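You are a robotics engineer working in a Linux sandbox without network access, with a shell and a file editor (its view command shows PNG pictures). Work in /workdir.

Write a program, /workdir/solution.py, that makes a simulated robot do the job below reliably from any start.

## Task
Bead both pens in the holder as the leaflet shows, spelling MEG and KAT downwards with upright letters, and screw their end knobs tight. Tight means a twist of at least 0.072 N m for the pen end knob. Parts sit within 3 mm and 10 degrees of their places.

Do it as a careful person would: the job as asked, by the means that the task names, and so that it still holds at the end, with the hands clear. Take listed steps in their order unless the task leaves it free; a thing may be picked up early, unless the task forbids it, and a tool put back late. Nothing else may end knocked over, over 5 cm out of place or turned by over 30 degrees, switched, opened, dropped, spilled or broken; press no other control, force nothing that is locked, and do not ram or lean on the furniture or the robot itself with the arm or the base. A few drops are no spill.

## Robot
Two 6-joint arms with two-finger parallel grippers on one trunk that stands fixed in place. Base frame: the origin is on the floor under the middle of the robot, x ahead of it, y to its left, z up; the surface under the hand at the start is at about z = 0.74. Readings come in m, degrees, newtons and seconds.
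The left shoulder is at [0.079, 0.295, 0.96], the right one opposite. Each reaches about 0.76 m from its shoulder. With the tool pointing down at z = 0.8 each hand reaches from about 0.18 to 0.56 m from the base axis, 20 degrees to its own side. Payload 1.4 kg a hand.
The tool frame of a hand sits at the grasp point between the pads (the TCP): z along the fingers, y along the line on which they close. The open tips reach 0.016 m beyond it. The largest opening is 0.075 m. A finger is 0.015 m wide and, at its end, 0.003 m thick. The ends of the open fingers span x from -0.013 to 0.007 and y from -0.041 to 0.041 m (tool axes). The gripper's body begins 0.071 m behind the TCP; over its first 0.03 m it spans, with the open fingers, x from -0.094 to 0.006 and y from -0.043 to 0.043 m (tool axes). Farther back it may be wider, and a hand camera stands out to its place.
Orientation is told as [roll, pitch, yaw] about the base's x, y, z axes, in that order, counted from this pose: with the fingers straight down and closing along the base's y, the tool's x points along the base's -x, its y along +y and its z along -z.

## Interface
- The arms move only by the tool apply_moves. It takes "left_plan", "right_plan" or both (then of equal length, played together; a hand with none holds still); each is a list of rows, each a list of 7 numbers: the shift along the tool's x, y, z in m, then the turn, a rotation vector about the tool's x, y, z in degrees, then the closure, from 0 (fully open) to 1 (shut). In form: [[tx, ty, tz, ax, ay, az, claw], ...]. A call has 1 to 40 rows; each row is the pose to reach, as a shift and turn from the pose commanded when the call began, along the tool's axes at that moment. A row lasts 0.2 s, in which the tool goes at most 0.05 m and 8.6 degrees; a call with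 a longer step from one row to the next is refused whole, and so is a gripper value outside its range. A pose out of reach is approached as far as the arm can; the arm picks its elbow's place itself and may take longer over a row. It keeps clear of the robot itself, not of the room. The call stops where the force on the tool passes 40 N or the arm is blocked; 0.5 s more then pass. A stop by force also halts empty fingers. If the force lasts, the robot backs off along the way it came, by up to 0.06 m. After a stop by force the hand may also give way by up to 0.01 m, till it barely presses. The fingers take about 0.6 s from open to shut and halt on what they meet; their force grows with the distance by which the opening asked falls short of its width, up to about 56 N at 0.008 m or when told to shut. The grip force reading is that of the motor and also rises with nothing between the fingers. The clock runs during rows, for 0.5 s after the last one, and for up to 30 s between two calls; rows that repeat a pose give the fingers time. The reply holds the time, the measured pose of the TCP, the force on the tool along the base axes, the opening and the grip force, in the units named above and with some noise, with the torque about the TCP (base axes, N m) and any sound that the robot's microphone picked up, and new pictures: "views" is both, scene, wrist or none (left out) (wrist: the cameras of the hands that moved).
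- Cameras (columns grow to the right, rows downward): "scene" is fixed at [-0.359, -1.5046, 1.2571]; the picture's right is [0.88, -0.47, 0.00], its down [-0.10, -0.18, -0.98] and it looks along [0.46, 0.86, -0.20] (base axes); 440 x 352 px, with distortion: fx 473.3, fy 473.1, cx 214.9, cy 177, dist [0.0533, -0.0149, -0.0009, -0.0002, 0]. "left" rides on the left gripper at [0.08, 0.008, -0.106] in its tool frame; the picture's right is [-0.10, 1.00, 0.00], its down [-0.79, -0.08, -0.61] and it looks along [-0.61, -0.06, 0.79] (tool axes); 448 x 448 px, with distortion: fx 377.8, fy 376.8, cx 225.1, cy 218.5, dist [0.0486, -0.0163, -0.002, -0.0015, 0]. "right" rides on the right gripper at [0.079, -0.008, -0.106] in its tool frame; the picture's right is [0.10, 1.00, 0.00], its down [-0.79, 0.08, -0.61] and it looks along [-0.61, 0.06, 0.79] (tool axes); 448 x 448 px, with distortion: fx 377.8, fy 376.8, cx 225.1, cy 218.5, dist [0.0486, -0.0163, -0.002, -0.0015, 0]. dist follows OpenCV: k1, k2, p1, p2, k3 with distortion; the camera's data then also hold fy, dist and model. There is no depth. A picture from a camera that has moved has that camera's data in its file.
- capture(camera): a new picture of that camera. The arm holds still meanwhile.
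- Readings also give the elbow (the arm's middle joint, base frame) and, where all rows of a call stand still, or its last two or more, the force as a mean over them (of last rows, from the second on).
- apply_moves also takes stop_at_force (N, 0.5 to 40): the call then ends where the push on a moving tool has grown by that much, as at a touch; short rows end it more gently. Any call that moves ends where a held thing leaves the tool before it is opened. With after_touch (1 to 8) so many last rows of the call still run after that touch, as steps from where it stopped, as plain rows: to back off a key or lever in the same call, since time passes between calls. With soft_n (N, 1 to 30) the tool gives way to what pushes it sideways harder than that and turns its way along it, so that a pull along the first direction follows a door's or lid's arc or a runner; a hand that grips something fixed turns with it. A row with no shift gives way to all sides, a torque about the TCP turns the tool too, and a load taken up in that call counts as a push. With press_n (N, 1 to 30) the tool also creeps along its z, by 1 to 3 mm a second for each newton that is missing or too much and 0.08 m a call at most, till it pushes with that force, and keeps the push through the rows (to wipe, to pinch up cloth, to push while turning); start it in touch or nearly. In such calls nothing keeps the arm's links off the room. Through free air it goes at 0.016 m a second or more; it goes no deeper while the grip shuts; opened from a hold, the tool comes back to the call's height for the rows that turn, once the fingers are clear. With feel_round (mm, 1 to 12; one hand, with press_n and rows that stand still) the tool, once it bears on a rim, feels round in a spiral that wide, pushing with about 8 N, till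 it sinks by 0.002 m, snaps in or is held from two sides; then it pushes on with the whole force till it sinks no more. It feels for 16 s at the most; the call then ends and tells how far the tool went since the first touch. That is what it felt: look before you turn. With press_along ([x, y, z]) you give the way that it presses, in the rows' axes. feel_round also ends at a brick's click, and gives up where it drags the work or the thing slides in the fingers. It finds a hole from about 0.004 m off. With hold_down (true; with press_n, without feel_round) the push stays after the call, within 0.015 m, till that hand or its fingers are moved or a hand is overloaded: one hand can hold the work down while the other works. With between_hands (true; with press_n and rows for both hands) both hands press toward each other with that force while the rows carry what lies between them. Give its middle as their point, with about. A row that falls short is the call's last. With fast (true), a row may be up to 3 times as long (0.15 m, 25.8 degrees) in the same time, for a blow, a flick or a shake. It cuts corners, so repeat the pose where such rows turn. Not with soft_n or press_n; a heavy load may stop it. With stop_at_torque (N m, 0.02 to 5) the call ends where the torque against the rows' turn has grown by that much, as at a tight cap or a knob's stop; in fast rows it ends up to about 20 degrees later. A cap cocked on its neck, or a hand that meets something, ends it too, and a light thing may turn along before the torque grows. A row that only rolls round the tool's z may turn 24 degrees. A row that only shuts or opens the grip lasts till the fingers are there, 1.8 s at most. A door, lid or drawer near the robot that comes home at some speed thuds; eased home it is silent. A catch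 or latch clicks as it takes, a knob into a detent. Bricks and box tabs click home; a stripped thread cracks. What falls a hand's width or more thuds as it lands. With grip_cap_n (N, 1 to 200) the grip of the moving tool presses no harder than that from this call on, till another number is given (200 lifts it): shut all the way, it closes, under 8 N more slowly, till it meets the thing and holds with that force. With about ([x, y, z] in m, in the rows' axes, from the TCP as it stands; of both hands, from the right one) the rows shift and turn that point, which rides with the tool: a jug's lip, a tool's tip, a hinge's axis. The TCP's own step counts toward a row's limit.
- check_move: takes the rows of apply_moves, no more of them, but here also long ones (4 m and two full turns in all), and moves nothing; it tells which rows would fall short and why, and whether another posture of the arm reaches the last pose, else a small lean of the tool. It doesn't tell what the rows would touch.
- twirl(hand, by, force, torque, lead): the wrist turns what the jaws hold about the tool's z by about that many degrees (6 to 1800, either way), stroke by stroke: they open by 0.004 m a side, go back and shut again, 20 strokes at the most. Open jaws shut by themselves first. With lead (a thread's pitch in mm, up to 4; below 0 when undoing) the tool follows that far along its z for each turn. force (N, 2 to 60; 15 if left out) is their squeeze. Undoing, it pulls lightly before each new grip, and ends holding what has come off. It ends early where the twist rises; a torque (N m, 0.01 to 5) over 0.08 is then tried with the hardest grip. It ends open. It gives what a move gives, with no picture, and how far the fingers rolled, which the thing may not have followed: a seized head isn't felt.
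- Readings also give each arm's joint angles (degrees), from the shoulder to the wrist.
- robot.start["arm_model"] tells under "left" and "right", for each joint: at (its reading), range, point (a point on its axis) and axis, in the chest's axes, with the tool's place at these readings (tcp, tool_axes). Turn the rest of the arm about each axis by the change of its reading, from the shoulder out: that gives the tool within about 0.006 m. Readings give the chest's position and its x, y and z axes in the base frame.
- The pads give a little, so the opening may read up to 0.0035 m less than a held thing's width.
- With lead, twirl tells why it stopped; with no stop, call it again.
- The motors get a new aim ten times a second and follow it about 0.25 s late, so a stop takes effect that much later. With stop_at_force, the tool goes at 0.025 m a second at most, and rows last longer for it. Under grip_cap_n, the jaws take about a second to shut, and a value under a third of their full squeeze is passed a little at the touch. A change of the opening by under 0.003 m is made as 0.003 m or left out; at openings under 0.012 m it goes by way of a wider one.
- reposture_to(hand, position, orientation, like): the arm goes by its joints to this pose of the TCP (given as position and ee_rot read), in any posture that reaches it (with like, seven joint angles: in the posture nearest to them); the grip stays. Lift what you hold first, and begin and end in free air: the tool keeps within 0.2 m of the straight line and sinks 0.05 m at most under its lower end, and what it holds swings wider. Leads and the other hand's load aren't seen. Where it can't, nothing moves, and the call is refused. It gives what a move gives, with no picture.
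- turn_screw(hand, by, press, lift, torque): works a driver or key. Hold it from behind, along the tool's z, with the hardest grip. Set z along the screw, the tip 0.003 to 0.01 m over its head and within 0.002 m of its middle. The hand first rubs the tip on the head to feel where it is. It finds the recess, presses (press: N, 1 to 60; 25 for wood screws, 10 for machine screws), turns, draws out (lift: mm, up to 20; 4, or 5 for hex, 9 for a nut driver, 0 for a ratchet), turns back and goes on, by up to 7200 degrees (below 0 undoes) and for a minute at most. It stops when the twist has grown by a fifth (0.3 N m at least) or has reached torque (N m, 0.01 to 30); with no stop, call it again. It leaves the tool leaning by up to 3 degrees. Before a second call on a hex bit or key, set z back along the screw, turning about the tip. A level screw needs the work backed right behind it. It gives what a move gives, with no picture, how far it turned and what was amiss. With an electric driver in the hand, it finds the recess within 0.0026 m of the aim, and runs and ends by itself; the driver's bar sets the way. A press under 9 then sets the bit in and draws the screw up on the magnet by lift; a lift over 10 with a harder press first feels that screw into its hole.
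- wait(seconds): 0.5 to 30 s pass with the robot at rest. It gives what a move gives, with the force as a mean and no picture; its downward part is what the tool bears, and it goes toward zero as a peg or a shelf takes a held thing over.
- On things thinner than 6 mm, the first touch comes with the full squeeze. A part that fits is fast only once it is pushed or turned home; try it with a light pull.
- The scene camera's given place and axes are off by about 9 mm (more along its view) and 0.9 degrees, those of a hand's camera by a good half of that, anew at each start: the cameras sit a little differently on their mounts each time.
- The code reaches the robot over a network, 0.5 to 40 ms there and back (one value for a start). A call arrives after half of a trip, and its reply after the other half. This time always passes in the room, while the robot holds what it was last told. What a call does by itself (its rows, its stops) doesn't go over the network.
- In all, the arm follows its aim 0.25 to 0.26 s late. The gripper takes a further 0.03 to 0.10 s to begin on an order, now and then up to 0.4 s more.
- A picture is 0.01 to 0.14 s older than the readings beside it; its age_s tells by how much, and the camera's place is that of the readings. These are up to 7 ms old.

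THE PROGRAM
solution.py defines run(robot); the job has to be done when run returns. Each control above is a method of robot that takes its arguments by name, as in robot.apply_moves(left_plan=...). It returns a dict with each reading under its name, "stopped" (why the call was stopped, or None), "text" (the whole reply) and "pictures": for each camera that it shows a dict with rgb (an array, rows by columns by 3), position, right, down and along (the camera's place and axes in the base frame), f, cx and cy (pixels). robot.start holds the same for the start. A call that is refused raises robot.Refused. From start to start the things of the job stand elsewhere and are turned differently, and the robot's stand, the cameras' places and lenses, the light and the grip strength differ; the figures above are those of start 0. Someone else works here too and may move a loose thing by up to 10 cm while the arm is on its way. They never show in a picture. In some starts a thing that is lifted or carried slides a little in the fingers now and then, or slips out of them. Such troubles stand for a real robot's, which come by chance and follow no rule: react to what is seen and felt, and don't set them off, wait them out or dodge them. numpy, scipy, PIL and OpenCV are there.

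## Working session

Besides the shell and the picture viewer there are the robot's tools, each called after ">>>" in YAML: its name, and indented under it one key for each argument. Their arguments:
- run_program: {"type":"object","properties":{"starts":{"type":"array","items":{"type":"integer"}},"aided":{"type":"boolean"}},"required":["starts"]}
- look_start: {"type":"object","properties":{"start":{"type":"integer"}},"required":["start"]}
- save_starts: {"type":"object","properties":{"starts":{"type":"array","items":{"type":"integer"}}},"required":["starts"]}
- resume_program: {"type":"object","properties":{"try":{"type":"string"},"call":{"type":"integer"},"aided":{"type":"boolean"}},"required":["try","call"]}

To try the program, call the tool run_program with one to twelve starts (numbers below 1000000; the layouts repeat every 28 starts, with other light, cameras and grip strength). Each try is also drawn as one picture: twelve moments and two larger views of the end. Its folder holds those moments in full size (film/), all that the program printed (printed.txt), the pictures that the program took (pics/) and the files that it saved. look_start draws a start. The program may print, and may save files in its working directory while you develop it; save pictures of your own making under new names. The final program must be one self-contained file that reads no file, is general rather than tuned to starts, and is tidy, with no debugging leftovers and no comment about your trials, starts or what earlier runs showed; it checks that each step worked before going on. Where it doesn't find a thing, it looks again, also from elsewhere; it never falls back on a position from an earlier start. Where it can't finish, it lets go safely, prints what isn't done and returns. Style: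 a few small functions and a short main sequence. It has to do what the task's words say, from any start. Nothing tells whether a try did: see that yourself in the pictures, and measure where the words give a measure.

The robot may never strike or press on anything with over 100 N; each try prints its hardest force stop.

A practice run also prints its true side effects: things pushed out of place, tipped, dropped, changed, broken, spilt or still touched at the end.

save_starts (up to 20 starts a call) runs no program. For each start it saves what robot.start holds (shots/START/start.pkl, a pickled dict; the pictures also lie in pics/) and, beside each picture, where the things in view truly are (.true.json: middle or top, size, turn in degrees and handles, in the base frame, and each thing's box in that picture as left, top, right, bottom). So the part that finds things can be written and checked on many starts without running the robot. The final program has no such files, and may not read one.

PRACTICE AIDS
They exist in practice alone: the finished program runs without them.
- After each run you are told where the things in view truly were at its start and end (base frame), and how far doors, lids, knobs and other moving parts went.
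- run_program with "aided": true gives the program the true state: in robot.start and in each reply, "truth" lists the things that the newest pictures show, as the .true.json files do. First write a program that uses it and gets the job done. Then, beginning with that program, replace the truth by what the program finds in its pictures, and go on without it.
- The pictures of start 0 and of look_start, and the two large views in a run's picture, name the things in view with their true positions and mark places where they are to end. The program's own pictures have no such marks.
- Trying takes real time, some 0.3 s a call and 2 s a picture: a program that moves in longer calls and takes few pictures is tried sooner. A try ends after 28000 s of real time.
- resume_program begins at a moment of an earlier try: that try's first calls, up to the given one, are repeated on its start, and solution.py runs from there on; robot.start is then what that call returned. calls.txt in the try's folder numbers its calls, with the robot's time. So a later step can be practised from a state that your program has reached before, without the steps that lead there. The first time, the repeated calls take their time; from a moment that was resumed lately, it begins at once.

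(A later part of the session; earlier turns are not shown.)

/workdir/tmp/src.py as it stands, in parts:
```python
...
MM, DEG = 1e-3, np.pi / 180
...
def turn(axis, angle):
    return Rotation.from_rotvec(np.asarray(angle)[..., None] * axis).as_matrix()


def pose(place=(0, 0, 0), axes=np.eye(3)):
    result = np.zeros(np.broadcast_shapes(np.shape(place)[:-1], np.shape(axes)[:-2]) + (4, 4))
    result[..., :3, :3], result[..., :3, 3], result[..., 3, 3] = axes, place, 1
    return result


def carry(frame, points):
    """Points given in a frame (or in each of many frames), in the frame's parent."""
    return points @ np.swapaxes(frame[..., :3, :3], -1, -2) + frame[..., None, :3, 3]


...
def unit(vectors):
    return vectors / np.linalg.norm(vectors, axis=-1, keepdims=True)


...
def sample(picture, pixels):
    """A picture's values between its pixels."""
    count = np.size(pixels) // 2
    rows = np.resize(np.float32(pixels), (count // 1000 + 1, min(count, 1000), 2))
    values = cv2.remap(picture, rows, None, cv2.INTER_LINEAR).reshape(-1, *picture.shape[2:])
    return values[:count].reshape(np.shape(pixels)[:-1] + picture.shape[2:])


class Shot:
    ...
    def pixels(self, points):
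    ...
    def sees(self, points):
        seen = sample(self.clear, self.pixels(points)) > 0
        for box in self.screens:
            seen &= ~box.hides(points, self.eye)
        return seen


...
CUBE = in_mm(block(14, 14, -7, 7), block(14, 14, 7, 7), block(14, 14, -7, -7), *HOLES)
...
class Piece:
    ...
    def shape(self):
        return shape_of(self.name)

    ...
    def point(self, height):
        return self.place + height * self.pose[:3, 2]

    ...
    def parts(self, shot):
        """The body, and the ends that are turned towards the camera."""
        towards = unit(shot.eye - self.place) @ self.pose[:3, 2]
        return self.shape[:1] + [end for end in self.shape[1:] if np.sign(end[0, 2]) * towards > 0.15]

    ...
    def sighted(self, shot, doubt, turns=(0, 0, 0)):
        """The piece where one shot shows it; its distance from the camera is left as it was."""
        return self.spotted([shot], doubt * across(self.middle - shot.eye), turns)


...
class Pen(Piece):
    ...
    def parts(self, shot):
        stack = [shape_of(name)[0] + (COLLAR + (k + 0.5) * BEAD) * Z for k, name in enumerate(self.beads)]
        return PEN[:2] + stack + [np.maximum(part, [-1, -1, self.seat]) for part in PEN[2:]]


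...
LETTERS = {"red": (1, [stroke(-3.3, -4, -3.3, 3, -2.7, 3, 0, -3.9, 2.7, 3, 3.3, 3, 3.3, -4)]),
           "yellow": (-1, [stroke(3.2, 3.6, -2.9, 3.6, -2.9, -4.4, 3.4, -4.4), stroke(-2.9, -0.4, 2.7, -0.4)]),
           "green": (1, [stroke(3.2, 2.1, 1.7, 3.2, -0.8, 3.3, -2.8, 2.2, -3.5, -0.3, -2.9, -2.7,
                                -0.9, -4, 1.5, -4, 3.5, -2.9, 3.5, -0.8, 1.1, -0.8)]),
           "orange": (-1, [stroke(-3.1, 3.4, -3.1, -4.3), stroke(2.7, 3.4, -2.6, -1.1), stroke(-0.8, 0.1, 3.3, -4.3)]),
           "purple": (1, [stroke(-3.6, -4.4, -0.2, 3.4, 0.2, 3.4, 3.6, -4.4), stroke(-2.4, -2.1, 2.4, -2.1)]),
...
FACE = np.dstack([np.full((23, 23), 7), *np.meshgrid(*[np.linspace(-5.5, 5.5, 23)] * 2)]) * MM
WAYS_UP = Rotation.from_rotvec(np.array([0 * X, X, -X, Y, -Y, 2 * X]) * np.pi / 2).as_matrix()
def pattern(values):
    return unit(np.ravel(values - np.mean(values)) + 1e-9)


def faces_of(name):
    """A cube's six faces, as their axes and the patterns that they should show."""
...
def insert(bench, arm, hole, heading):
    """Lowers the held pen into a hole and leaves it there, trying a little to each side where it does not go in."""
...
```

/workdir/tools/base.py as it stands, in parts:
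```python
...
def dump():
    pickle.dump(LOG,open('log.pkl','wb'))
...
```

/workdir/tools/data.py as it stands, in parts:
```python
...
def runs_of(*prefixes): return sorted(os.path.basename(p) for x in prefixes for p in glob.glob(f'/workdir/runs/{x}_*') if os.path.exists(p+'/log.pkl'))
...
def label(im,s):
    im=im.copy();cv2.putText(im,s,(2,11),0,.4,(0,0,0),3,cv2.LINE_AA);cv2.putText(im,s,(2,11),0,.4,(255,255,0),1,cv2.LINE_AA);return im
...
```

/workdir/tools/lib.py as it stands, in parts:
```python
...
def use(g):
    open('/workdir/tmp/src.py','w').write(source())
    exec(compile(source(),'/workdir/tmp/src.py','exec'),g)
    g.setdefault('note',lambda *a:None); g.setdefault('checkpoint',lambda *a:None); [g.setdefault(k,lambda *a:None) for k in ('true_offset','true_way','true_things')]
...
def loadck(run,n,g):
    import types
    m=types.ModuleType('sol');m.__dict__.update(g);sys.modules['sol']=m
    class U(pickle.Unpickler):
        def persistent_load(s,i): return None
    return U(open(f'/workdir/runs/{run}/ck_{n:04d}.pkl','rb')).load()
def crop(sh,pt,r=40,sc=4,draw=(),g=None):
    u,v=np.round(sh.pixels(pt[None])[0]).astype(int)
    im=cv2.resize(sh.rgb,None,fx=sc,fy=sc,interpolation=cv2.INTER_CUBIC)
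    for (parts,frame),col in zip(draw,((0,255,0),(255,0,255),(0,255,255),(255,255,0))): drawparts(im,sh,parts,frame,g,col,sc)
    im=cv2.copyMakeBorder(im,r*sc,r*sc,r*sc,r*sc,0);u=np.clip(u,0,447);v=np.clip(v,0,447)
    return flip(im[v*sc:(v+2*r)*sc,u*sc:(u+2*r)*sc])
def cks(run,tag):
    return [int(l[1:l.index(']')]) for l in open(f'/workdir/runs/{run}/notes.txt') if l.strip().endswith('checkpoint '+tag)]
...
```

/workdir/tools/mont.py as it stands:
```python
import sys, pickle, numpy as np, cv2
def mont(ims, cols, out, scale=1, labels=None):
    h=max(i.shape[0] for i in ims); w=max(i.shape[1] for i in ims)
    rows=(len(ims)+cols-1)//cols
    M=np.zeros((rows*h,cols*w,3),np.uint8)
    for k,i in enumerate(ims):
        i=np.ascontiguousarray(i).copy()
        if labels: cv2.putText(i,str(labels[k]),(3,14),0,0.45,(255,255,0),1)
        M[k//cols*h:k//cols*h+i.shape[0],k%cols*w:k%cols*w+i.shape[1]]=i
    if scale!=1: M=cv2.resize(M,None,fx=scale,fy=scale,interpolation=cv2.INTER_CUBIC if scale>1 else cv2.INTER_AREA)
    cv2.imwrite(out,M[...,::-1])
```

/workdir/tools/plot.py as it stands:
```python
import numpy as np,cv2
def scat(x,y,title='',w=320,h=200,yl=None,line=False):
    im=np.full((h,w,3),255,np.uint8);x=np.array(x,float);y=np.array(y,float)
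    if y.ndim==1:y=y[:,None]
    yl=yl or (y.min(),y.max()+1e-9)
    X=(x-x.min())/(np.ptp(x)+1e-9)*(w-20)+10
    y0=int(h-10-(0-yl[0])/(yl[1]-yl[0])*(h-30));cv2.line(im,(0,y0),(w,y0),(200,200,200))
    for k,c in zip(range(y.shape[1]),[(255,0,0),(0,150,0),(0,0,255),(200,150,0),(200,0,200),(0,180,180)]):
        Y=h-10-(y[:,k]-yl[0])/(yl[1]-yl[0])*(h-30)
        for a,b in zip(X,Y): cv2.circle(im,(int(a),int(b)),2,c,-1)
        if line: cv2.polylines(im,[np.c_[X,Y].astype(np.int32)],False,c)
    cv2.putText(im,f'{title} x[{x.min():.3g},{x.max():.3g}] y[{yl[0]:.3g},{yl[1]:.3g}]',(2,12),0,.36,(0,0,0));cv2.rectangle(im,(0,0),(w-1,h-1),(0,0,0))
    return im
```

View /workdir/tmp/a.png

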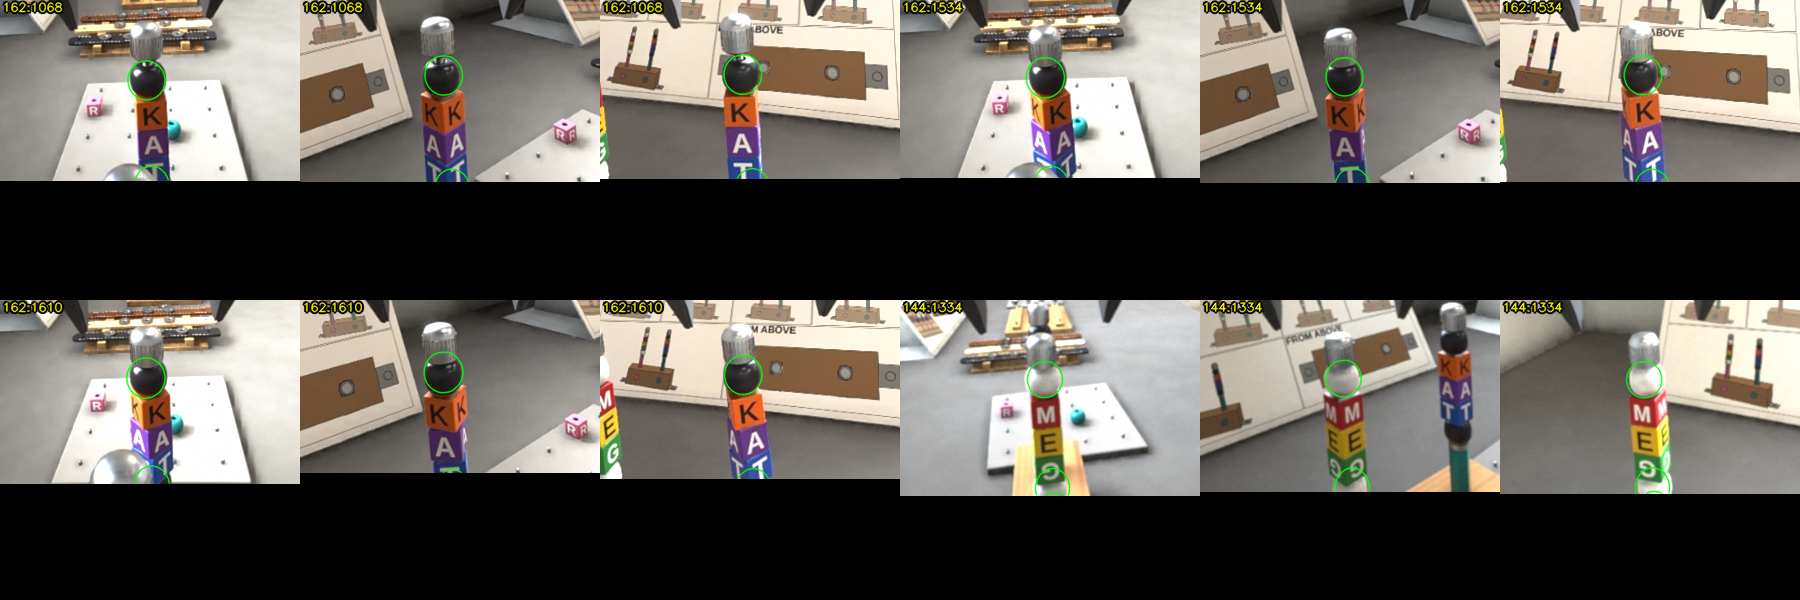

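```bash
cd /workdir; sed -n 55,85p tools/lib.py; cat > tools/t127.py <<'EOF'
import sys,re; sys.path.insert(0,'/workdir/tools')
from data import *
use(globals())
ims=[]
for run in sys.argv[1:]:
    last={}
    for l in open(f'/workdir/runs/{run}/notes.txt'):
        m=re.match(r'\[(\d+)\] measure (\w+)',l)
        if not m: continue
        shots,pen,seen=loadck(run,int(m[1]),globals()); last[pen.name]=(shots,seen,m[1])
    for shots,seen,c in last.values():
        ims.append(label(crop(shots[1],seen.point(.115),70,2,[],globals()),run[9:]+':'+c)[:,60:220])
rows=[np.hstack(ims[i:i+10]) for i in range(0,len(ims),10)]
cv2.imwrite('/workdir/tmp/a.png',np.vstack(rows)[...,::-1])
EOF
python tools/t127.py 034_start{162,157,147,142,144,145,153,155,160,167}; grep -n -E "green" runs/034_start144/notes.txt | cut -c1-170 | head -40
```

```text
    return arms,shots,truth
def loadck(run,n,g):
    import types
    m=types.ModuleType('sol');m.__dict__.update(g);sys.modules['sol']=m
    class U(pickle.Unpickler):
        def persistent_load(s,i): return None
    return U(open(f'/workdir/runs/{run}/ck_{n:04d}.pkl','rb')).load()
def crop(sh,pt,r=40,sc=4,draw=(),g=None):
    u,v=np.round(sh.pixels(pt[None])[0]).astype(int)
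    im=cv2.resize(sh.rgb,None,fx=sc,fy=sc,interpolation=cv2.INTER_CUBIC)
    for (parts,frame),col in zip(draw,((0,255,0),(255,0,255),(0,255,255),(255,255,0))): drawparts(im,sh,parts,frame,g,col,sc)
    im=cv2.copyMakeBorder(im,r*sc,r*sc,r*sc,r*sc,0);u=np.clip(u,0,447);v=np.clip(v,0,447)
    return flip(im[v*sc:(v+2*r)*sc,u*sc:(u+2*r)*sc])
def cks(run,tag):
    return [int(l[1:l.index(']')]) for l in open(f'/workdir/runs/{run}/notes.txt') if l.strip().endswith('checkpoint '+tag)]
def ideal_bench(L,g,pens_in=True):
    """a bench built from the true places of a layout, with ideal arms"""
    T=pickle.load(open('/workdir/tmp/truths.pkl','rb'))[L];H=pickle.load(open('/workdir/tmp/holders.pkl','rb'))
    pose,turn,Z,Y,DEG=(g[k] for k in 'pose turn Z Y DEG'.split())
    b=g['Bench'](FakeRobot(pickle.load(open(f'/workdir/shots/{L}/start.pkl','rb'))))
    get=lambda n:[t for t in T if n in t['name']]
    if L==9: b.holder=pose((.357,.385,.786),turn(Z,45*DEG))
    else:
        hx,hy=H[L][0][:2,3] if L in H else (.505,.05)
        b.holder=pose((hx+.003,round(hy/.05)*.05,.786))
    r=get('pen rack');r=r[0] if r else dict(centre=[.52,.19,.76],yaw=-90)
    b.rack=pose((*r['centre'][:2],.78),turn(Z,(r['yaw']+90)*DEG))
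    r=get('peg board');r=r[0] if r else dict(centre=g['carry'](b.holder,np.array([[.015,-.2,0]]))[0],yaw=-90)
    b.board=pose((*r['centre'][:2],.748),turn(Z,(r['yaw']+90)*DEG))
    for t in T:
        if _shape_of(t,g) is None: continue
27:[64] piece  green [ 0.5838 -0.2561  0.7439] up 0.0 0.67
161:[195] STEP the green bead onto the pink pen
163:[196]   grasp left green inf h/t/r/twist/lean [ 73. -40.   0.   0. -22.]
164:[196]   grasp right green 6.7 h/t/r/twist/lean [-17.  40.   0.   0. -50.]
166:[202]   read [('green', 8, np.float64(0.0), 70), ('green', 8, np.float64(0.0), 68), ('green', 8, np.float64(-1.0), 24)]
167:[202] examine green -> green [ 0.5843 -0.2564  0.7441] [ 0.4 -0.3  0.2] up 0.0 0.79 true None
169:[202]   grasp right green 6.5 h/t/r/twist/lean [-19.  40.   0.   0. -50.]
170:[204] pick green [-0.  -0.8  0.5] 0.59 0.79
174:[211] hold green [2.8 0.5 9.8] moved [-0.1  0.5 -0.5  0.   0.   0. ] 0.81 0.013 true None
175:[211] set down green [ 0.2706 -0.0562  0.747 ] 3.3 h/t/r/slant [  0. -30.   0.  20.]
177:[224]   grasp left green 0.8 h/t/r/twist/lean [-131.   15.    0.    0.   34.]
178:[224]   grasp right green 2.7 h/t/r/twist/lean [139.  35.   0.  19.  35.]
180:[230]   read [('green', 4, np.float64(0.0), 51), ('green', 4, np.float64(0.0), 45), ('green', 4, np.float64(0.0), 19)]
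181:[230] examine green -> green [ 0.285  -0.0518  0.7414] [15.2  5.2 -9.7] up 0.0 0.76 true None
183:[230]   grasp left green 6.6 h/t/r/twist/lean [-117.   40.    0.    0.  -50.]
184:[232] pick green [ 0.1 -0.3  0.5] 0.77 0.76
188:[238] hold green [2.6 0.  9.8] moved [-0.2  0.  -0.2  0.   0.   0. ] 0.76 0.013 true None
189:[238] set down green [0.2697 0.0538 0.747 ] 3.2 h/t/r/slant [  0. -35.   0.  15.]
190:[245]   grasp left green 1.7 h/t/r/twist/lean [-59.  40.   0.  10.  26.]
191:[245]   grasp right green 0.8 h/t/r/twist/lean [131.  20.   0.   0.  34.]
193:[251]   read [('green', 4, np.float64(1.0), 79), ('green', 4, np.float64(-1.0), 78), ('green', 4, np.float64(0.0), 19)]
194:[251] examine green -> green [0.2686 0.0563 0.7464] [-0.   1.5 -2.7] up 1.0 0.84 true None
196:[251]   grasp right green 0.7 h/t/r/twist/lean [123.  35.   0.   0.  35.]
197:[253] pick green [-2.9 -0.3  3.1] 0.77 0.84
201:[260] hold green [ 1.8  0.2 10.6] moved [0.  0.2 0.2 0.  0.  0. ] 0.77 0.013 true None
203:[263] hold green [ 1.8  0.3 10.7] moved [-0.   0.1  0.2  0.   0.   0. ] 0.7 0.013 true None
209:[269] hold green [ 1.6  0.4 10.9] moved [-0.1  0.   0.2  0.   0.   0. ] 0.7 0.013 true None
215:[273] hold green [ 1.6  0.4 11. ] moved [-0.1  0.   0.1  0.   0.   0. ] 0.67 0.013 true None
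221:[284] hold green [ 1.5  0.4 11.1] moved [-0.1  0.   0.1  0.   0.   0. ] 0.68 0.013 true None
227:[292] hold green [ 1.4  0.4 11.2] moved [-0.1  0.   0.1  0.   0.   0. ] 0.71 0.013 true None
234:[295] hold green [ 1.3  0.4 11.3] moved [-0.1  0.   0.1  0.   0.   0. ] 0.7 0.013 true None
242:[300] hold green [ 1.3  0.4 11.3] moved [-0.  -0.   0.1  0.   0.   0. ] 0.72 0.013 true None
248:[308] hold green [ 1.3  0.4 11.3] moved [-0. -0.  0.  0.  0.  0.] 0.67 0.013 true None
254:[319] hold green [ 1.3  0.4 11.4] moved [-0.  0.  0.  0.  0.  0.] 0.71 0.013 true None
262:[323] hold green [ 1.2  0.4 11.5] moved [-0.  -0.   0.2  0.   0.   0. ] 0.73 0.013 true None
270:[332] sits green [ 0.6 -1.7  0.8] 0.48 piece 0.67 bare 0.08 true None
```

View /workdir/tmp/a.png

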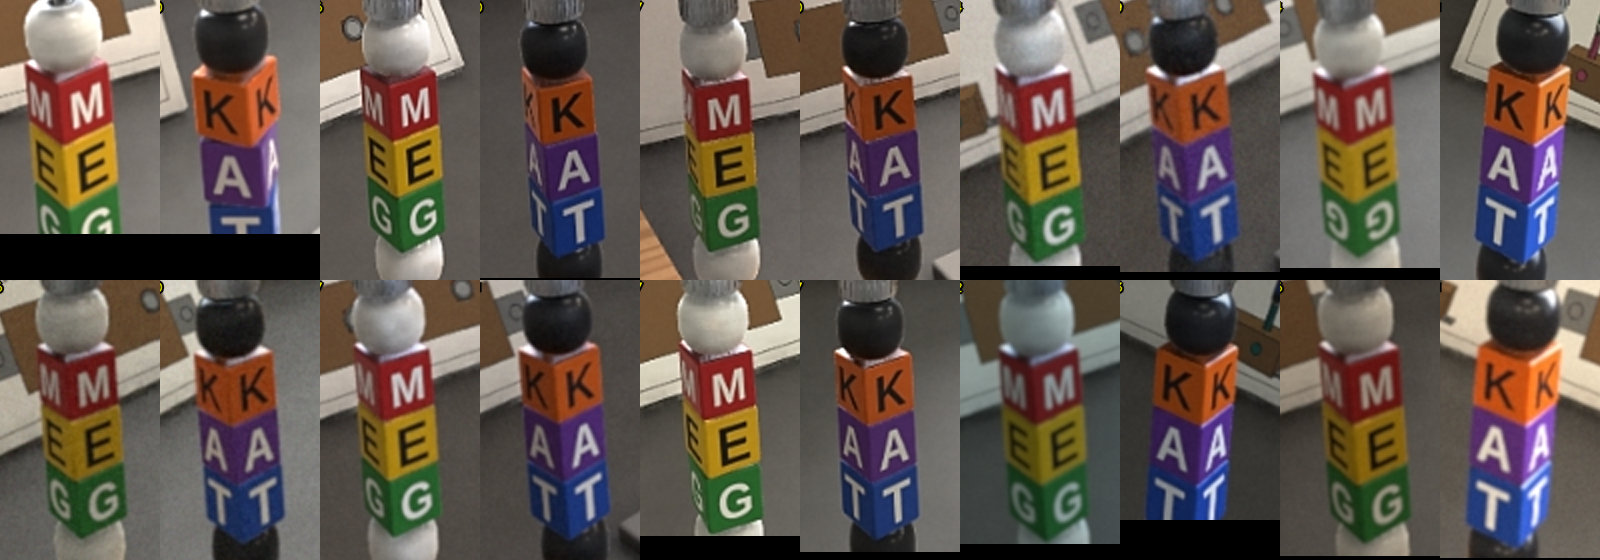

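```bash
cd /workdir; sed -n '/^def stroke/,/^def identify/p' parts/50_find.py; sed -n '/^def identify/,$p' parts/50_find.py; grep -h " read " runs/034*/notes.txt | sed 's/np.float64//g' | python -c "
import sys,collections
M=collections.defaultdict(list)
for l in sys.stdin:
    r=eval(l[l.index('read')+5:]); M[r[0][0]].append((r[0][3]-r[1][3],r[0][3]))
for k,v in M.items(): print(k,len(v),sorted(v)[:14])"
```

```text
def stroke(*corners):
    return np.reshape(corners, (-1, 2))


# The letter on each colour of cube, as strokes in mm, and whether it is darker (-1) or lighter (1) than the cube.
LETTERS = {"red": (1, [stroke(-3.3, -4, -3.3, 3, -2.7, 3, 0, -3.9, 2.7, 3, 3.3, 3, 3.3, -4)]),
           "yellow": (-1, [stroke(3.2, 3.6, -2.9, 3.6, -2.9, -4.4, 3.4, -4.4), stroke(-2.9, -0.4, 2.7, -0.4)]),
           "green": (1, [stroke(3.2, 2.1, 1.7, 3.2, -0.8, 3.3, -2.8, 2.2, -3.5, -0.3, -2.9, -2.7,
                                -0.9, -4, 1.5, -4, 3.5, -2.9, 3.5, -0.8, 1.1, -0.8)]),
           "orange": (-1, [stroke(-3.1, 3.4, -3.1, -4.3), stroke(2.7, 3.4, -2.6, -1.1), stroke(-0.8, 0.1, 3.3, -4.3)]),
           "purple": (1, [stroke(-3.6, -4.4, -0.2, 3.4, 0.2, 3.4, 3.6, -4.4), stroke(-2.4, -2.1, 2.4, -2.1)]),
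           "blue": (1, [stroke(-3.7, 3.7, 3.7, 3.7), stroke(0, 3.7, 0, -4.7)]),
           "pink": (1, [stroke(-3, -4.3, -3, 3.4, 1.8, 3.4, 3, 1.4, 1.8, -0.7, -3, -0.7), stroke(0.8, -0.7, 3.2, -4.3)])}
FACE = np.dstack([np.full((23, 23), 7), *np.meshgrid(*[np.linspace(-5.5, 5.5, 23)] * 2)]) * MM
WAYS_UP = Rotation.from_rotvec(np.array([0 * X, X, -X, Y, -Y, 2 * X]) * np.pi / 2).as_matrix()


def pattern(values):
    return unit(np.ravel(values - np.mean(values)) + 1e-9)


def faces_of(name):
    """A cube's six faces, as their axes and the patterns that they should show."""
    ink, strokes = LETTERS[name]
    lines = [np.int32(16 * (2 * line + 11)) for line in strokes]
    letter = cv2.polylines(np.zeros(FACE.shape[:2], np.float32), lines, False, ink, 2, shift=4)
    hole = -np.float32(np.linalg.norm(FACE[..., 1:], axis=-1) < 2.7 * MM)
    letter, hole = (pattern(cv2.GaussianBlur(face, (0, 0), 1)) for face in (letter, hole))
    return [(turn(Z, k * np.pi / 2), letter) for k in range(4)] + [(turn(Y, side * np.pi / 2), hole) for side in (1, -1)]


def read_cube(shots, cube):
    """The cube, named by its colour and its letter, with its pose turned so that the letters stand along z."""
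    places, gaps = [cube.sighted(shot, MM).place for shot in shots], hue_gaps(shots, cube.place, LETTERS)

    def likeness(reading):
        total = -0.15 * gaps[reading.name]
        for (axes, expected), (shot, place) in product(faces_of(reading.name), zip(shots, places)):
            face = pose(place, reading.pose[:3, :3] @ axes)
            points, width = carry(face, FACE), unit(shot.eye - place) @ face[:3, 0] / np.linalg.norm(shot.eye - place)
            if width > 0.8 and shot.sees(points).all():
                total += width ** 2 * pattern(sample(shot.grey, shot.pixels(points))) @ expected
        return total

    names, frames = sorted(gaps, key=gaps.get)[:2], cube.pose @ pose(axes=WAYS_UP)
    readings = [replace(cube, name=name, pose=frame) for name, frame in product(names, frames)]
    note('  read', [(r.name, round(gaps[r.name]), r.pose[2, 2].round(), round(likeness(r))) for r in sorted(readings, key=likeness)[::-1][:3]]) if len(shots) < 4 else 0
    return max(readings, key=likeness)


def hole_score(shot, frames, rim):
    """For each pose of a piece, how plainly a rim shows with a dark hole in it; 0 where that end is not in view."""
    middles, pixels = carry(frames, rim).mean(-2), shot.pixels(carry(frames, rim))
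    normals = unit((np.roll(pixels, 1, -2) - np.roll(pixels, -1, -2)) @ [[0, -1], [1, 0]] + 1e-9)
    edge = shot.agreement(pixels.reshape(-1, 2), normals.reshape(-1, 2)).reshape(pixels.shape[:-1]).mean(-1)
    hole, face = (sample(shot.grey, shot.pixels(carry(frames, rim * [scale, scale, 1]))) for scale in (0.55, 1.6))
    darkness = 1 - (np.percentile(hole, 60, axis=-1) + 3) / (np.percentile(face, 30, axis=-1) + 3)
    facing = np.sign(rim[0, 2]) * (frames[..., :3, 2] * unit(shot.eye - middles)).sum(-1) * shot.sees(middles)
    return np.clip(3 * facing - 0.5, 0, 1) * np.maximum(np.minimum(edge - 0.28, 3 * darkness - 0.1), -0.2)


def rolled(bead, shots, degrees=range(0, 91, 5)):
    """A round bead, turned over by one of some angles if the shots clearly show its hole somewhere else."""
    tips, ways = all_ways(np.radians(degrees), np.arange(0, 360, 5) * DEG)
    turns, scores = pose(axes=turn(Z, ways) @ turn(Y, tips)), 0.1 * (tips < 20 * DEG)
    for shot in shots:
        frames = bead.sighted(shot, 0.7 * MM).pose @ turns
        scores = scores + sum(hole_score(shot, frames, rim) for rim in ROUND[1:])
    best = np.argmax(scores)
    note('  hole', bead.name, scores[tips < 20 * DEG].max().round(2), scores[tips > 20 * DEG].max().round(2), round(tips[best] / DEG)) if scores[tips < 20 * DEG].max() < scores[tips > 20 * DEG].max() + .1 else 0
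    return replace(bead, pose=bead.pose @ turns[best]) if tips[best] > 20 * DEG else bead


def knurling(shot, knob):
    """From -1 to 1, how well the streaks on a knob's side run along its axis."""
    axis = knob.pose[:3, 2]
    sideways = unit(np.cross(axis, shot.eye - knob.place))
    angles, heights = all_ways(np.linspace(-1, 1, 15), np.linspace(-5, 1, 5) * MM)
    around = np.c_[7 * MM * np.sin(angles), 7 * MM * np.cos(angles), heights]
    patch = knob.place + around @ [sideways, np.cross(sideways, axis), axis]
    pixels = shot.pixels(patch)
    return shot.agreement(pixels, unit(shot.pixels(patch + MM * axis) - pixels) @ [[0, -1], [1, 0]]).mean()


def read_knob(shots, place):
    """A knob, whichever way up. It mirrors the table, so its streaks and its hole count as well as its outline."""
    knobs = [clearest(shots, place, 1.5 * MM, ("knob", [axes])) for axes in STANDING + LYING + [DOWN]]
    for knob in knobs:
        holes = [hole_score(shot, knob.sighted(shot, 0.7 * MM).pose, KNOB[2]) for shot in shots]
        streaks = [knurling(shot, knob) for shot in shots]
        knob.clarity += 0.3 * np.mean(streaks) + 0.8 * np.mean(holes) - 0.15 * (knob.pose[2, 2] < -0.9)
    return max(knobs, key=lambda knob: knob.clarity + 0.07 * knob.stands)


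def clearest(shots, place, doubt, *choices):
    """Of some kinds of piece, each with ways in which it may be turned, the one that shows most clearly near a place."""
    pieces = [Piece(name, pose(place, axes)).spotted(shots[:5], np.diag([doubt, doubt, 1.2 * MM]), 15 * DEG * Z, most=30)
              for name, ways in choices for axes in ways]
    best = max(pieces, key=lambda piece: piece.clarity + 0.08 * piece.stands)
    return best.fitted(shots, upright(MM, 0.7 * MM, 4 * DEG), reach=1.5)


def locate(shots, place):
    return clearest(shots, place, 6 * MM, ANY_CUBE, ("white", STANDING), ("knob", STANDING)).place


def reconciled(shots, place):
    """Shots that disagree about a piece's place, each shifted so that they agree, and that place."""
    places, moved = np.array([locate([shot], place) for shot in shots]), [copy(shot) for shot in shots]
    for shot, own in zip(moved, places):
        shot.tool = pose(places.mean(0) - own) @ shot.tool
    return moved, places.mean(0)


def identify(shots, place):
def identify(shots, place):
    """The piece that lies about at a place."""
    place = locate(shots, place)
    _, fullness, light = colours_at(shots, place)
    if np.percentile(fullness, 70) > 0.2:
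        piece = clearest(shots, place, 1.5 * MM, ("teal", STANDING) if hue_at(shots, place, HUES) == "teal" else ANY_CUBE)
    else:
        piece = clearest(shots, place, 1.5 * MM, ANY_CUBE, ("black" if light < 0.62 else "white", STANDING))
        if piece.shape is ROUND and not (turned := rolled(piece, shots, (0, 5, 10, 85, 90))).stands:
            piece = clearest(shots, piece.place, MM, (piece.name, [turned.pose[:3, :3]]))
        if light > 0.5 and piece.clarity < 0.58:
            knob = read_knob(shots, place)
            piece = knob if knob.clarity > 2 * piece.clarity - (0.36 if knob.stands else 0.16) else piece
    return read_cube(shots, piece) if piece.shape is CUBE else piece


orange 32 [(0, -2), (0, -2), (0, -1), (0, -1), (0, -1), (0, -1), (0, -1), (0, -1), (0, -1), (0, 0), (0, 0), (0, 0), (0, 2), (0, 2)]
green 12 [(1, 79), (2, 70), (6, 51), (15, 73), (15, 73), (16, 83), (22, 81), (23, 81), (23, 90), (24, 98), (26, 96), (27, 91)]
blue 12 [(1, 2), (24, 92), (26, 96), (28, 84), (29, 76), (29, 95), (31, 82), (31, 86), (31, 89), (32, 97), (33, 90), (37, 97)]
yellow 18 [(0, -2), (0, -1), (1, 0), (1, 0), (1, 23), (3, 8), (4, 11), (20, 77), (24, 76), (25, 77), (30, 80), (30, 85), (34, 92), (35, 84)]
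purple 12 [(2, 16), (17, 44), (24, 82), (31, 85), (32, 80), (33, 87), (33, 91), (35, 86), (35, 91), (36, 90), (37, 99), (44, 97)]
red 12 [(12, 50), (12, 51), (13, 82), (15, 74), (17, 83), (18, 78), (18, 87), (19, 76), (21, 74), (21, 88), (21, 88), (21, 98)]
pink 3 [(21, 81), (29, 92), (33, 98)]
```

```bash
cd /workdir; cat tools/data.py; grep -v "^\s*note" parts/68_fetch.py
```

```text
"""datasets from the checkpoints of aided runs"""
from lib import *
def rawlog(run): return pickle.load(open(f'/workdir/runs/{run}/log.pkl','rb'))
def gather(runs,tag,g):
    out=[]
    for run in runs:
        log=rawlog(run);base=log[0][1].get('base',0)
        for c in cks(run,tag):
            try: d=loadck(run,c,g)
            except Exception as e: continue
            if not isinstance(d[0],(list,tuple)): continue
            T=[t for n,k,r in log[max(c-base-5,0):c-base+1] for t in r.get('truth',[])]
            T=list({(t['name'],tuple(np.round(t['centre'],2))):t for t in T}.values())
            out.append((run,c,d,T))
    return out
def runs_of(*prefixes): return sorted(os.path.basename(p) for x in prefixes for p in glob.glob(f'/workdir/runs/{x}_*') if os.path.exists(p+'/log.pkl'))
def kind(t):
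    n=t['name']; return 'knob' if 'knob' in n else n.split()[0]
def nearest(T,place,within=.02):
    T=[t for t in T if ('bead' in t['name'] and 'board' not in t['name']) or 'knob' in t['name']]
    if not T: return None
    t=min(T,key=lambda t:np.linalg.norm(t['centre']-place))
    return t if np.linalg.norm(t['centre']-place)<within else None
def label(im,s):
    im=im.copy();cv2.putText(im,s,(2,11),0,.4,(0,0,0),3,cv2.LINE_AA);cv2.putText(im,s,(2,11),0,.4,(255,255,0),1,cv2.LINE_AA);return im
def sheet(ims,cols,path='/workdir/tmp/a.png'):
    h,w=ims[0].shape[:2];ims=list(ims)+[np.zeros((h,w,3),np.uint8)]*(-len(ims)%cols)
    cv2.imwrite(path,np.vstack([np.hstack(ims[i:i+cols]) for i in range(0,len(ims),cols)])[...,::-1])

def survey_shots(run,c,g):
    b,shots=loadck(run,c,g)
    if isinstance(shots,list): return b,shots
    shots=[]
    for n,k,r in loadlog(run)[1:c+1]:
        for a in b.arms:
            if a.name in r.get('pictures',{}): a.reading=r;shots.append(g['Shot'](a,r['pictures'][a.name]))
    return b,shots
# ---------------------------------------------------------------- fetching

WORK_AREA, REACH = 0.45, 0.77


def examine_pen(bench, arm, pen):
    shots = look_round(bench, arm, pen.point(0.08), FAR / 1.5, 45 * DEG)
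    seen = pen.spotted(shots, np.diag([4, 4, 2]) * MM, (2 * DEG, 2 * DEG, 0))
    checkpoint((shots, pen, seen), 'close')
    bench.forget(pen)
    if seen.clarity < 0.35 or hue_at(shots, seen.middle, NAMES) != pen.name:
        return None
    bench.remember(seen)
    return seen


def candidates(bench, name, everywhere):
    """What may be the thing of some name: first what was taken for it, then what has not been seen well, then odd ones."""
    if name in NAMES:
        return [bench.pens[name]] if name in bench.pens else []
    away = {piece: np.linalg.norm(piece.place - bench.holder[:3, 3]) for piece in bench.pieces}
    unclear = [piece for piece in away if not (piece.sure or piece.crowded)
               and (0.3 < piece.clarity < 0.72 or piece.name in PALE)]
    odd = [piece for piece in away if piece.crowded or away[piece] > WORK_AREA]
    possible = [piece for piece in away if (everywhere or piece not in odd) and (piece.name == name or piece in unclear)]
    return sorted(possible, key=lambda piece: (piece in odd, piece.name != name, away[piece]))


def find(bench, name, socket):
    """The arm that takes a thing best, and the thing as that arm has seen it from close by."""
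    for again in (False, True):
        if again:
            look_again(bench)
        for piece in candidates(bench, name, again):
            arm = min(bench.arms, key=lambda arm: (best_grasp(bench, arm, piece, socket)[0], span(arm, piece.place)))
            if span(arm, piece.place) < REACH:
                park(bench, bench.other(arm))
                seen = (examine_pen if piece.shape is PEN else examine)(bench, arm, piece)
                if seen and seen.name == name:
                    return arm, seen
    raise Trouble(f"no {name} piece was found within reach")


def fetch(bench, name, socket):
    """Takes a thing so that it can go to its place over a socket, first setting it down better where needed."""
    for _ in range(ATTEMPTS):
        park(bench)
        arm, piece = find(bench, name, socket)
        cost, tool = best_grasp(bench, arm, piece, socket)
        if cost > AWKWARD and piece.shape is not PEN and bench.floor(piece.place) == TABLE:
            draw_out(bench, arm, piece)
        elif cost < np.inf:
            pick(bench, arm, piece, tool)
            if holds_well(bench, arm, socket):
                return arm
            put_away(bench, arm)
    raise Trouble(f"the {name} piece could not be taken as needed")


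def put_away(bench, arm):
    """Returns a held pen to the rack, and sets any other piece on the table."""
    if arm.held.shape is not PEN:
        return set_down(bench, arm)
    others = [pen.place for pen in bench.pens.values()] + [bench.holder[:3, 3]]
    hole = max(carry(bench.rack, RACK_HOLES), key=lambda hole: cdist([hole], others).min())
    heading = bearing(arm, hole)
    insert(bench, arm, hole, heading + wrap(yaw_of(bench.rack) - heading, 60 * DEG))


def let_go(bench):
    """Puts down what a hand still holds, and draws the arms back."""
    for arm in bench.arms:
        if holds(arm):
            put_away(bench, arm)
        elif arm.read("grip_width") < 20 * MM:
            release(arm, 0 * Z)
    park(bench)
```

```bash
cd /workdir; cat > tools/t128.py <<'EOF'
import sys,re; sys.path.insert(0,'/workdir/tools')
from data import *
use(globals())
ims=[]
def patches(shots,cube):
    out=[]
    for shot in shots:
        place=cube.sighted(shot,MM).place
        for axes,expected in faces_of(cube.name):
            face=pose(place,cube.pose[:3,:3]@axes)
            points,width=carry(face,FACE),unit(shot.eye-place)@face[:3,0]/np.linalg.norm(shot.eye-place)
            if width>.8 and shot.sees(points).all(): out.append((width,sample(shot.grey,shot.pixels(points)),expected))
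    return out
def show(p):
    p=np.reshape(p,(23,23));p=(p-p.min())/(np.ptp(p)+1e-9)*255
    return np.dstack([cv2.resize(np.uint8(p[::-1]),(92,92),interpolation=cv2.INTER_CUBIC)]*3)
rows=[]
for a in sys.argv[1:]:
    run,c=a.split(':');shots,piece,seen=loadck(run,int(c),globals())
    P=patches(shots,seen)
    row=[crop(s,seen.place,46,2,[(seen.parts(s),seen.sighted(s,MM).pose)],globals()) for s in shots]
    cells=[label(show(p),'%.1f %.2f'%(w,pattern(p)@e)) for w,p,e in P]+[show(faces_of(seen.name)[0][1])]
    cells+=[np.zeros((92,92,3),np.uint8)]*(12-len(cells))
    rows.append(np.hstack(row+[np.vstack([np.hstack(cells[:6]),np.hstack(cells[6:12])])]))
cv2.imwrite('/workdir/tmp/a.png',np.vstack(rows)[...,::-1])
EOF
grep -h "examine .* -> green" runs/034_start{142,145}/notes.txt | cut -c1-60; python tools/t128.py 034_start144:{202,230,251} 034_start142:$(grep "examine .* -> green" runs/034_start142/notes.txt | head -1 | sed 's/\[\([0-9]*\)\].*/\1/') 034_start145:$(grep "examine .* -> green" runs/034_start145/notes.txt | head -1 | sed 's/\[\([0-9]*\)\].*/\1/')
```

```text
[224] examine green -> green [ 0.362  -0.1433  0.7468] [-0.8
[218] examine green -> green [ 0.6074 -0.208   0.7451] [2.2 
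```

View /workdir/tmp/a.png

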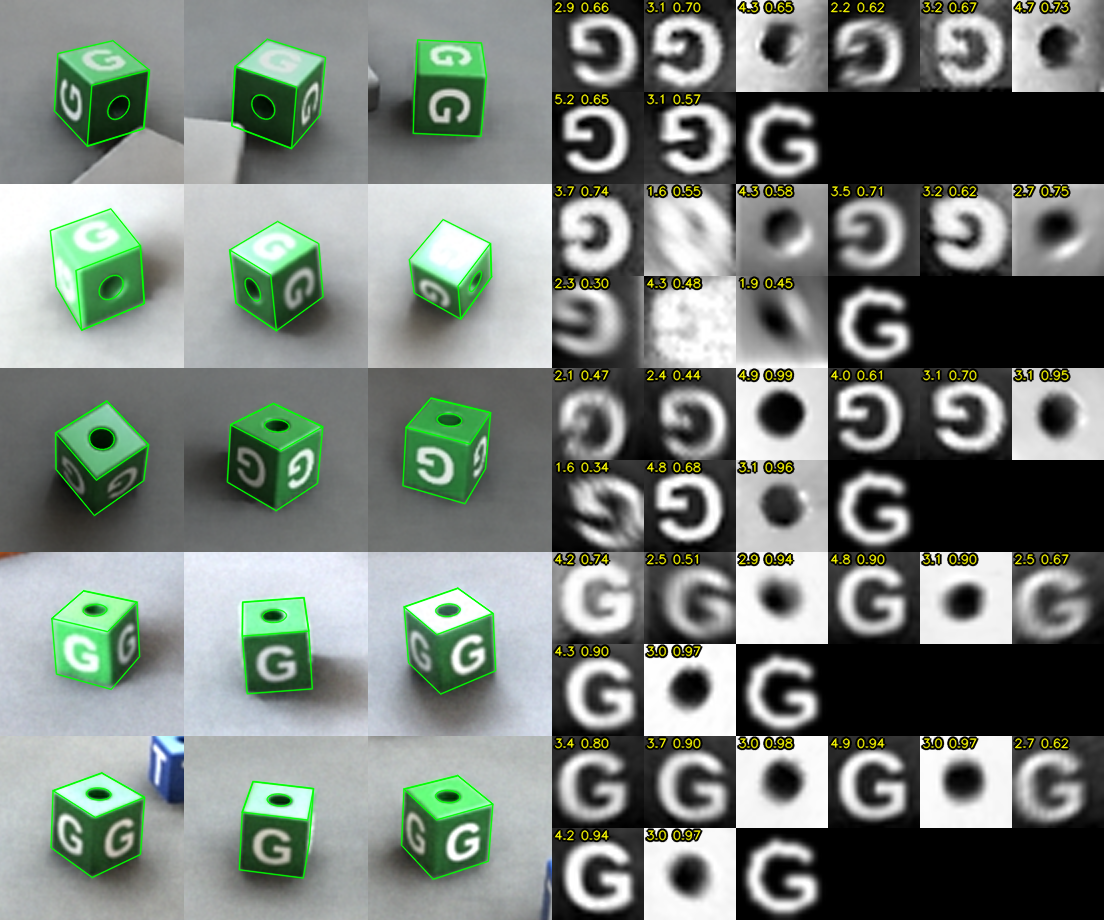

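```bash
cd /workdir; cp -r parts tmp/parts_ctx11a; cat > tools/t129.py <<'EOF'
import sys,re; sys.path.insert(0,'/workdir/tools')
from data import *
use(globals())
FACE2 = np.dstack([np.full((27, 27), 7), *np.meshgrid(*[np.linspace(-6.5, 6.5, 27)] * 2)]) * MM
def faces2(name,up):
    ink, strokes = LETTERS[name]
    lines = [np.int32(16 * (2 * (line+[0,up]) + 11)) for line in strokes]
    letter = cv2.polylines(np.zeros(FACE.shape[:2], np.float32), lines, False, ink, 2, shift=4)
    hole = -np.float32(np.linalg.norm(FACE[..., 1:], axis=-1) < 2.7 * MM)
    letter, hole = (cv2.GaussianBlur(face, (0, 0), 1) for face in (letter, hole))
    return [(turn(Z, k * np.pi / 2), letter) for k in range(4)] + [(turn(Y, side * np.pi / 2), hole) for side in (1, -1)]
def scores(shots,cube):
    places=[cube.sighted(shot, MM).place for shot in shots];out=[]
    for frame in cube.pose @ pose(axes=WAYS_UP):
        t=np.zeros(3)
        for k,((axes, expected),(_,e0),(_,e4)) in enumerate(zip(faces_of(cube.name),faces2(cube.name,0),faces2(cube.name,.4))):
          for shot, place in zip(shots, places):
            face = pose(place, frame[:3, :3] @ axes)
            points, width = carry(face, FACE2), unit(shot.eye - place) @ face[:3, 0] / np.linalg.norm(shot.eye - place)
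            if width > 0.8 and shot.sees(points).all():
                P=np.float32(sample(shot.grey, shot.pixels(points)))
                t+=width**2*np.array([pattern(P[2:-2,2:-2])@expected]+[cv2.matchTemplate(P,e,cv2.TM_CCOEFF_NORMED).max() for e in (e0,e4)])
        out.append(t)
    return np.array(out)
R=[]
for run in runs_of('027','028','029','030','031','032','033','034'):
    for c in cks(run,'close'):
        try: shots,piece,seen=loadck(run,c,globals())
        except Exception: continue
        if seen.shape is not CUBE or seen.clarity<.55: continue
        S=scores(shots,seen);srt=np.sort(S,0)
        R.append((run,c,seen.name,round(seen.pose[2,2]),S.argmax(0),srt[-1]-srt[-2],srt[-1]))
pickle.dump(R,open('/workdir/tmp/reads.pkl','wb'))
for name in LETTERS:
    M=np.array([r[5] for r in R if r[2]==name])
    if len(M): print(name,len(M),'min',M.min(0).round(),'p10',np.percentile(M,10,axis=0).round(),'median',np.median(M,0).round())
for r in R:
    if r[4].any() or r[5][2]<7 or r[3]!=1: print(r[0],*r[1:5],r[5].round(),r[6].round())
EOF
time python tools/t129.py 2>&1 | tail -70 | cut -c1-130
```

```text
red 36 min [5. 9. 9.] p10 [12. 13. 14.] median [18. 20. 19.]
yellow 37 min [10. 17. 15.] p10 [32. 21. 17.] median [49. 29. 24.]
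green 44 min [1. 6. 7.] p10 [10.  9. 10.] median [20. 13. 13.]
orange 54 min [5. 3. 2.] p10 [24. 17. 15.] median [42. 31. 27.]
purple 38 min [15. 16. 16.] p10 [18. 21. 21.] median [32. 36. 35.]
blue 35 min [24. 27. 27.] p10 [27. 29. 29.] median [31. 33. 33.]
pink 22 min [28. 21. 24.] p10 [31. 23. 27.] median [34. 25. 29.]
027_start79 539 yellow 0 [0 0 0] [10. 25. 25.] [65. 92. 93.]
027_start79 735 red 0 [0 0 0] [20. 26. 25.] [80. 92. 91.]
027_start79 753 red 0 [0 0 0] [18. 24. 23.] [74. 86. 85.]
027_start82 441 orange 0 [0 0 0] [29. 19. 18.] [66. 76. 76.]
029_start103 303 yellow 0 [0 0 0] [13. 17. 18.] [61. 84. 87.]
029_start116 222 green 0 [0 0 0] [ 5. 12. 12.] [59. 77. 77.]
029_start116 241 green 0 [0 0 0] [11. 10. 10.] [61. 67. 67.]
030_start122 101 orange 1 [0 0 0] [9. 6. 6.] [44. 50. 50.]
032_start110 377 orange 0 [0 0 0] [5. 3. 2.] [18. 30. 29.]
032_start110 644 orange 0 [0 0 0] [32. 21. 21.] [76. 86. 86.]
034_start142 697 red 0 [0 0 0] [15. 19. 18.] [76. 85. 83.]
034_start144 202 green 0 [0 5 5] [ 1. 12. 13.] [72. 90. 91.]
034_start144 230 green 0 [0 5 5] [2. 6. 7.] [55. 68. 69.]
034_start144 251 green 1 [0 5 5] [ 1. 11. 12.] [80. 96. 98.]
real	0m38.090s
user	0m35.527s
sys	0m1.524s
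```

```bash
cd /workdir; for r in runs/029_* runs/027_*; do grep -E "  centred|  pinch" $r/notes.txt | grep -v None | head -8 | python -c "
import sys,re
for l in sys.stdin:
    t=eval(l[l.index('[(') :]) if '[(' in l else []
    print('$r'[5:],l.split()[1],l.split()[2] if l.split()[1]=='pinch' else '',' '.join('%s%d'%(a,c) for a,b,c in t))
"; done 2>&1 | head -48 | cut -c1-120; grep -n "pattern(" parts/*.py | cut -c1-80
```

```text
029_start103 centred  pi-33 wh-141 gr168 ye77 re74 wh-131 pe-2
029_start103 centred  te-27 bl176 bl-89 pu1 or179 bl157 pe94
029_start112 centred  pi-88 wh-24 gr1 ye88 re-94 wh104 pe50
029_start112 centred  te-88 bl-143 bl176 pu-90 or89 bl158 pe65
029_start116 centred  pi-91 wh-42 gr-90 ye-1 re87 re87 wh52 pe9
029_start116 centred  te-84 bl125 bl-4 pu-97 or84 bl-46 pe-3
029_start122 centred  pi-88 wh122 gr3 ye-89 re89 wh-77 pe45
029_start122 centred  te-145 bl11 bl-86 pu-169 or59 bl29 pe122
029_start85 centred  pi-86 wh30 gr-88 ye92 re-179 wh-91 pe-15
029_start85 centred  te-149 bl-62 bl73 pu-19 or-113 bl143 pe-9
029_start87 centred  pi-84 wh173 gr3 ye91 re-1 wh29 pe-149
029_start87 centred  te-83 bl-84 bl94 pu-176 or-87 bl-123 pe120
027_start82 centred  pi-82 wh-154 gr-88 ye1 re-90 wh18 pe92
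027_start82 centred  te-146 bl-19 bl86 pu175 or-96 bl105 pe9
027_start94 centred  pi-82 wh131 gr2 ye-89 re95 wh-135 pe174
027_start94 centred  te-145 bl18 bl-96 pu173 or172 bl-12 pe-9
parts/50_find.py:214:def pattern(values):
parts/50_find.py:224:    letter, hole = (pattern(cv2.GaussianBlur(face, (0, 0), 
parts/50_find.py:238:                total += width ** 2 * pattern(sample(shot.g
```

```bash
cd /workdir; grep -l "pinch " runs/0[23]*/notes.txt | tr '\n' ' '; echo; for r in $(grep -l "pinch .*\[(" runs/0[23]*/notes.txt | head -6); do grep -E "  centred|  pinch" $r | grep -v None | head -12 | python -c "
import sys,re
for l in sys.stdin:
    t=eval(l[l.index('[(') :]) if '[(' in l else []
    print('$r'[5:17],l.split()[1],l.split()[2:4] if l.split()[1]=='pinch' else '',' '.join('%s%d'%(a,c) for a,b,c in t))
"; done 2>&1 | head -40 | cut -c1-120; cat runs/034_start157/printed.txt | head; ls runs/034_start157 | grep -v ck_
```

```text
runs/031_start122/notes.txt runs/032_start107/notes.txt runs/032_start109/notes.txt runs/032_start110/notes.txt runs/032_start37/notes.txt runs/032_start46/notes.txt runs/032_start49/notes.txt runs/032_start96/notes.txt runs/034_start142/notes.txt runs/034_start144/notes.txt runs/034_start145/notes.txt runs/034_start147/notes.txt runs/034_start153/notes.txt runs/034_start155/notes.txt runs/034_start157/notes.txt runs/034_start160/notes.txt runs/034_start167/notes.txt 
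031_start122 pinch ['9', '0.0173'] te-150 bl8 bl-82 pu-165 or153 bl119
031_start122 pinch ['200', '0.0134'] te-152 bl-1 bl-91 pu179 or-178 bl103
031_start122 pinched  te-152 bl-1 bl-91 pu179 or-178 bl103
031_start122 pinch ['9', '0.0138'] pi-84 wh102 gr0 ye-89 re89
031_start122 pinch ['200', '0.0134'] pi-84 wh102 gr0 ye-89 re89
031_start122 pinched  pi-84 wh102 gr0 ye-90 re89
032_start107 centred  
032_start107 centred  
032_start107 pinch ['9', '0.0145'] pi-90 wh132 gr-84 ye87 re-5 wh-108 pe-163
032_start107 pinch ['200', '0.0139'] pi-90 wh132 gr-84 ye88 re-5 wh-108 pe-163
032_start107 pinched  pi-90 wh132 gr-84 ye88 re-5 wh-108 pe-163
032_start107 pinch ['9', '0.0139'] te-145 bl0 pu-91 pe30
032_start107 pinch ['200', '0.0134'] te-145 bl0 pu-91 pe30
032_start107 pinched  te-145 bl0 pu-91 pe30
032_start109 centred  pi-90 wh104 gr-3 ye86 re174 wh121 pe37
032_start109 centred  te-83 bl-83 bl-84 pu-85 or-90 bl70 pe83
032_start109 pinch ['9', '0.014'] pi-89 wh106 gr-1 ye87 re176 wh122 pe38
032_start109 pinch ['200', '0.0136'] pi-89 wh106 gr-1 ye87 re176 wh122 pe38
032_start109 pinched  pi-88 wh106 gr-1 ye88 re176 wh123 pe38
032_start109 pinch ['9', '0.014'] te-91 bl-91 bl-90 pu-89 or-93 bl65 pe75
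032_start109 pinch ['200', '0.0133'] te-91 bl-91 bl-90 pu-90 or-93 bl65 pe75
032_start109 pinched  te-91 bl-91 bl-90 pu-90 or-93 bl65 pe75
032_start110 centred  pi-87 wh-159 gr-85 ye-87 re-88 wh45 pe89
032_start110 centred  te-147 bl-24 bl180 pu178 or-94 bl100 pe3
032_start110 pinch ['9', '0.0141'] pi-91 wh-163 gr-89 ye-91 re-92 wh41 pe85
032_start110 pinch ['200', '0.0133'] pi-91 wh-163 gr-89 ye-91 re-92 wh41 pe85
032_start110 pinched  pi-91 wh-163 gr-89 ye-91 re-92 wh41 pe85
032_start110 pinch ['9', '0.0141'] te-150 bl-24 bl180 pu180 or-92 bl102 pe0
032_start110 pinch ['200', '0.0137'] te-150 bl-24 bl180 pu180 or-91 bl102 pe0
032_start110 pinched  te-150 bl-24 bl180 pu180 or-91 bl102 pe0
032_start37/ centred  pi-43 wh-152 gr-133 ye-45 re-136 wh-99 pe128
032_start37/ centred  te16 bl63 bl134 pu-137 or-49 bl72 pe-116
032_start37/ pinch ['9', '0.0141'] pi-43 wh-153 gr-134 ye-46 re-137 wh-100 pe127
032_start37/ pinch ['200', '0.0136'] pi-44 wh-153 gr-134 ye-46 re-137 wh-100 pe127
032_start37/ pinched  pi-44 wh-153 gr-134 ye-46 re-138 wh-100 pe127
032_start37/ pinch ['9', '0.014'] te16 bl63 bl135 pu-136 or-46 bl75 pe-116
032_start37/ pinch ['200', '0.0134'] te16 bl63 bl135 pu-136 or-46 bl75 pe-116
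032_start37/ pinched  te16 bl63 bl135 pu-136 or-46 bl75 pe-116
032_start46/ centred  pi-85 wh-155 gr-178 ye-90 re-91 wh150 pe36
032_start46/ centred  te-86 bl-166 bl3 pu91 or90 bl80 pe130
real 5442 s; 331 MB; pictures 288
calls.txt
film
film.png
log.pkl
notes.txt
pics
printed.txt
solution.py
```

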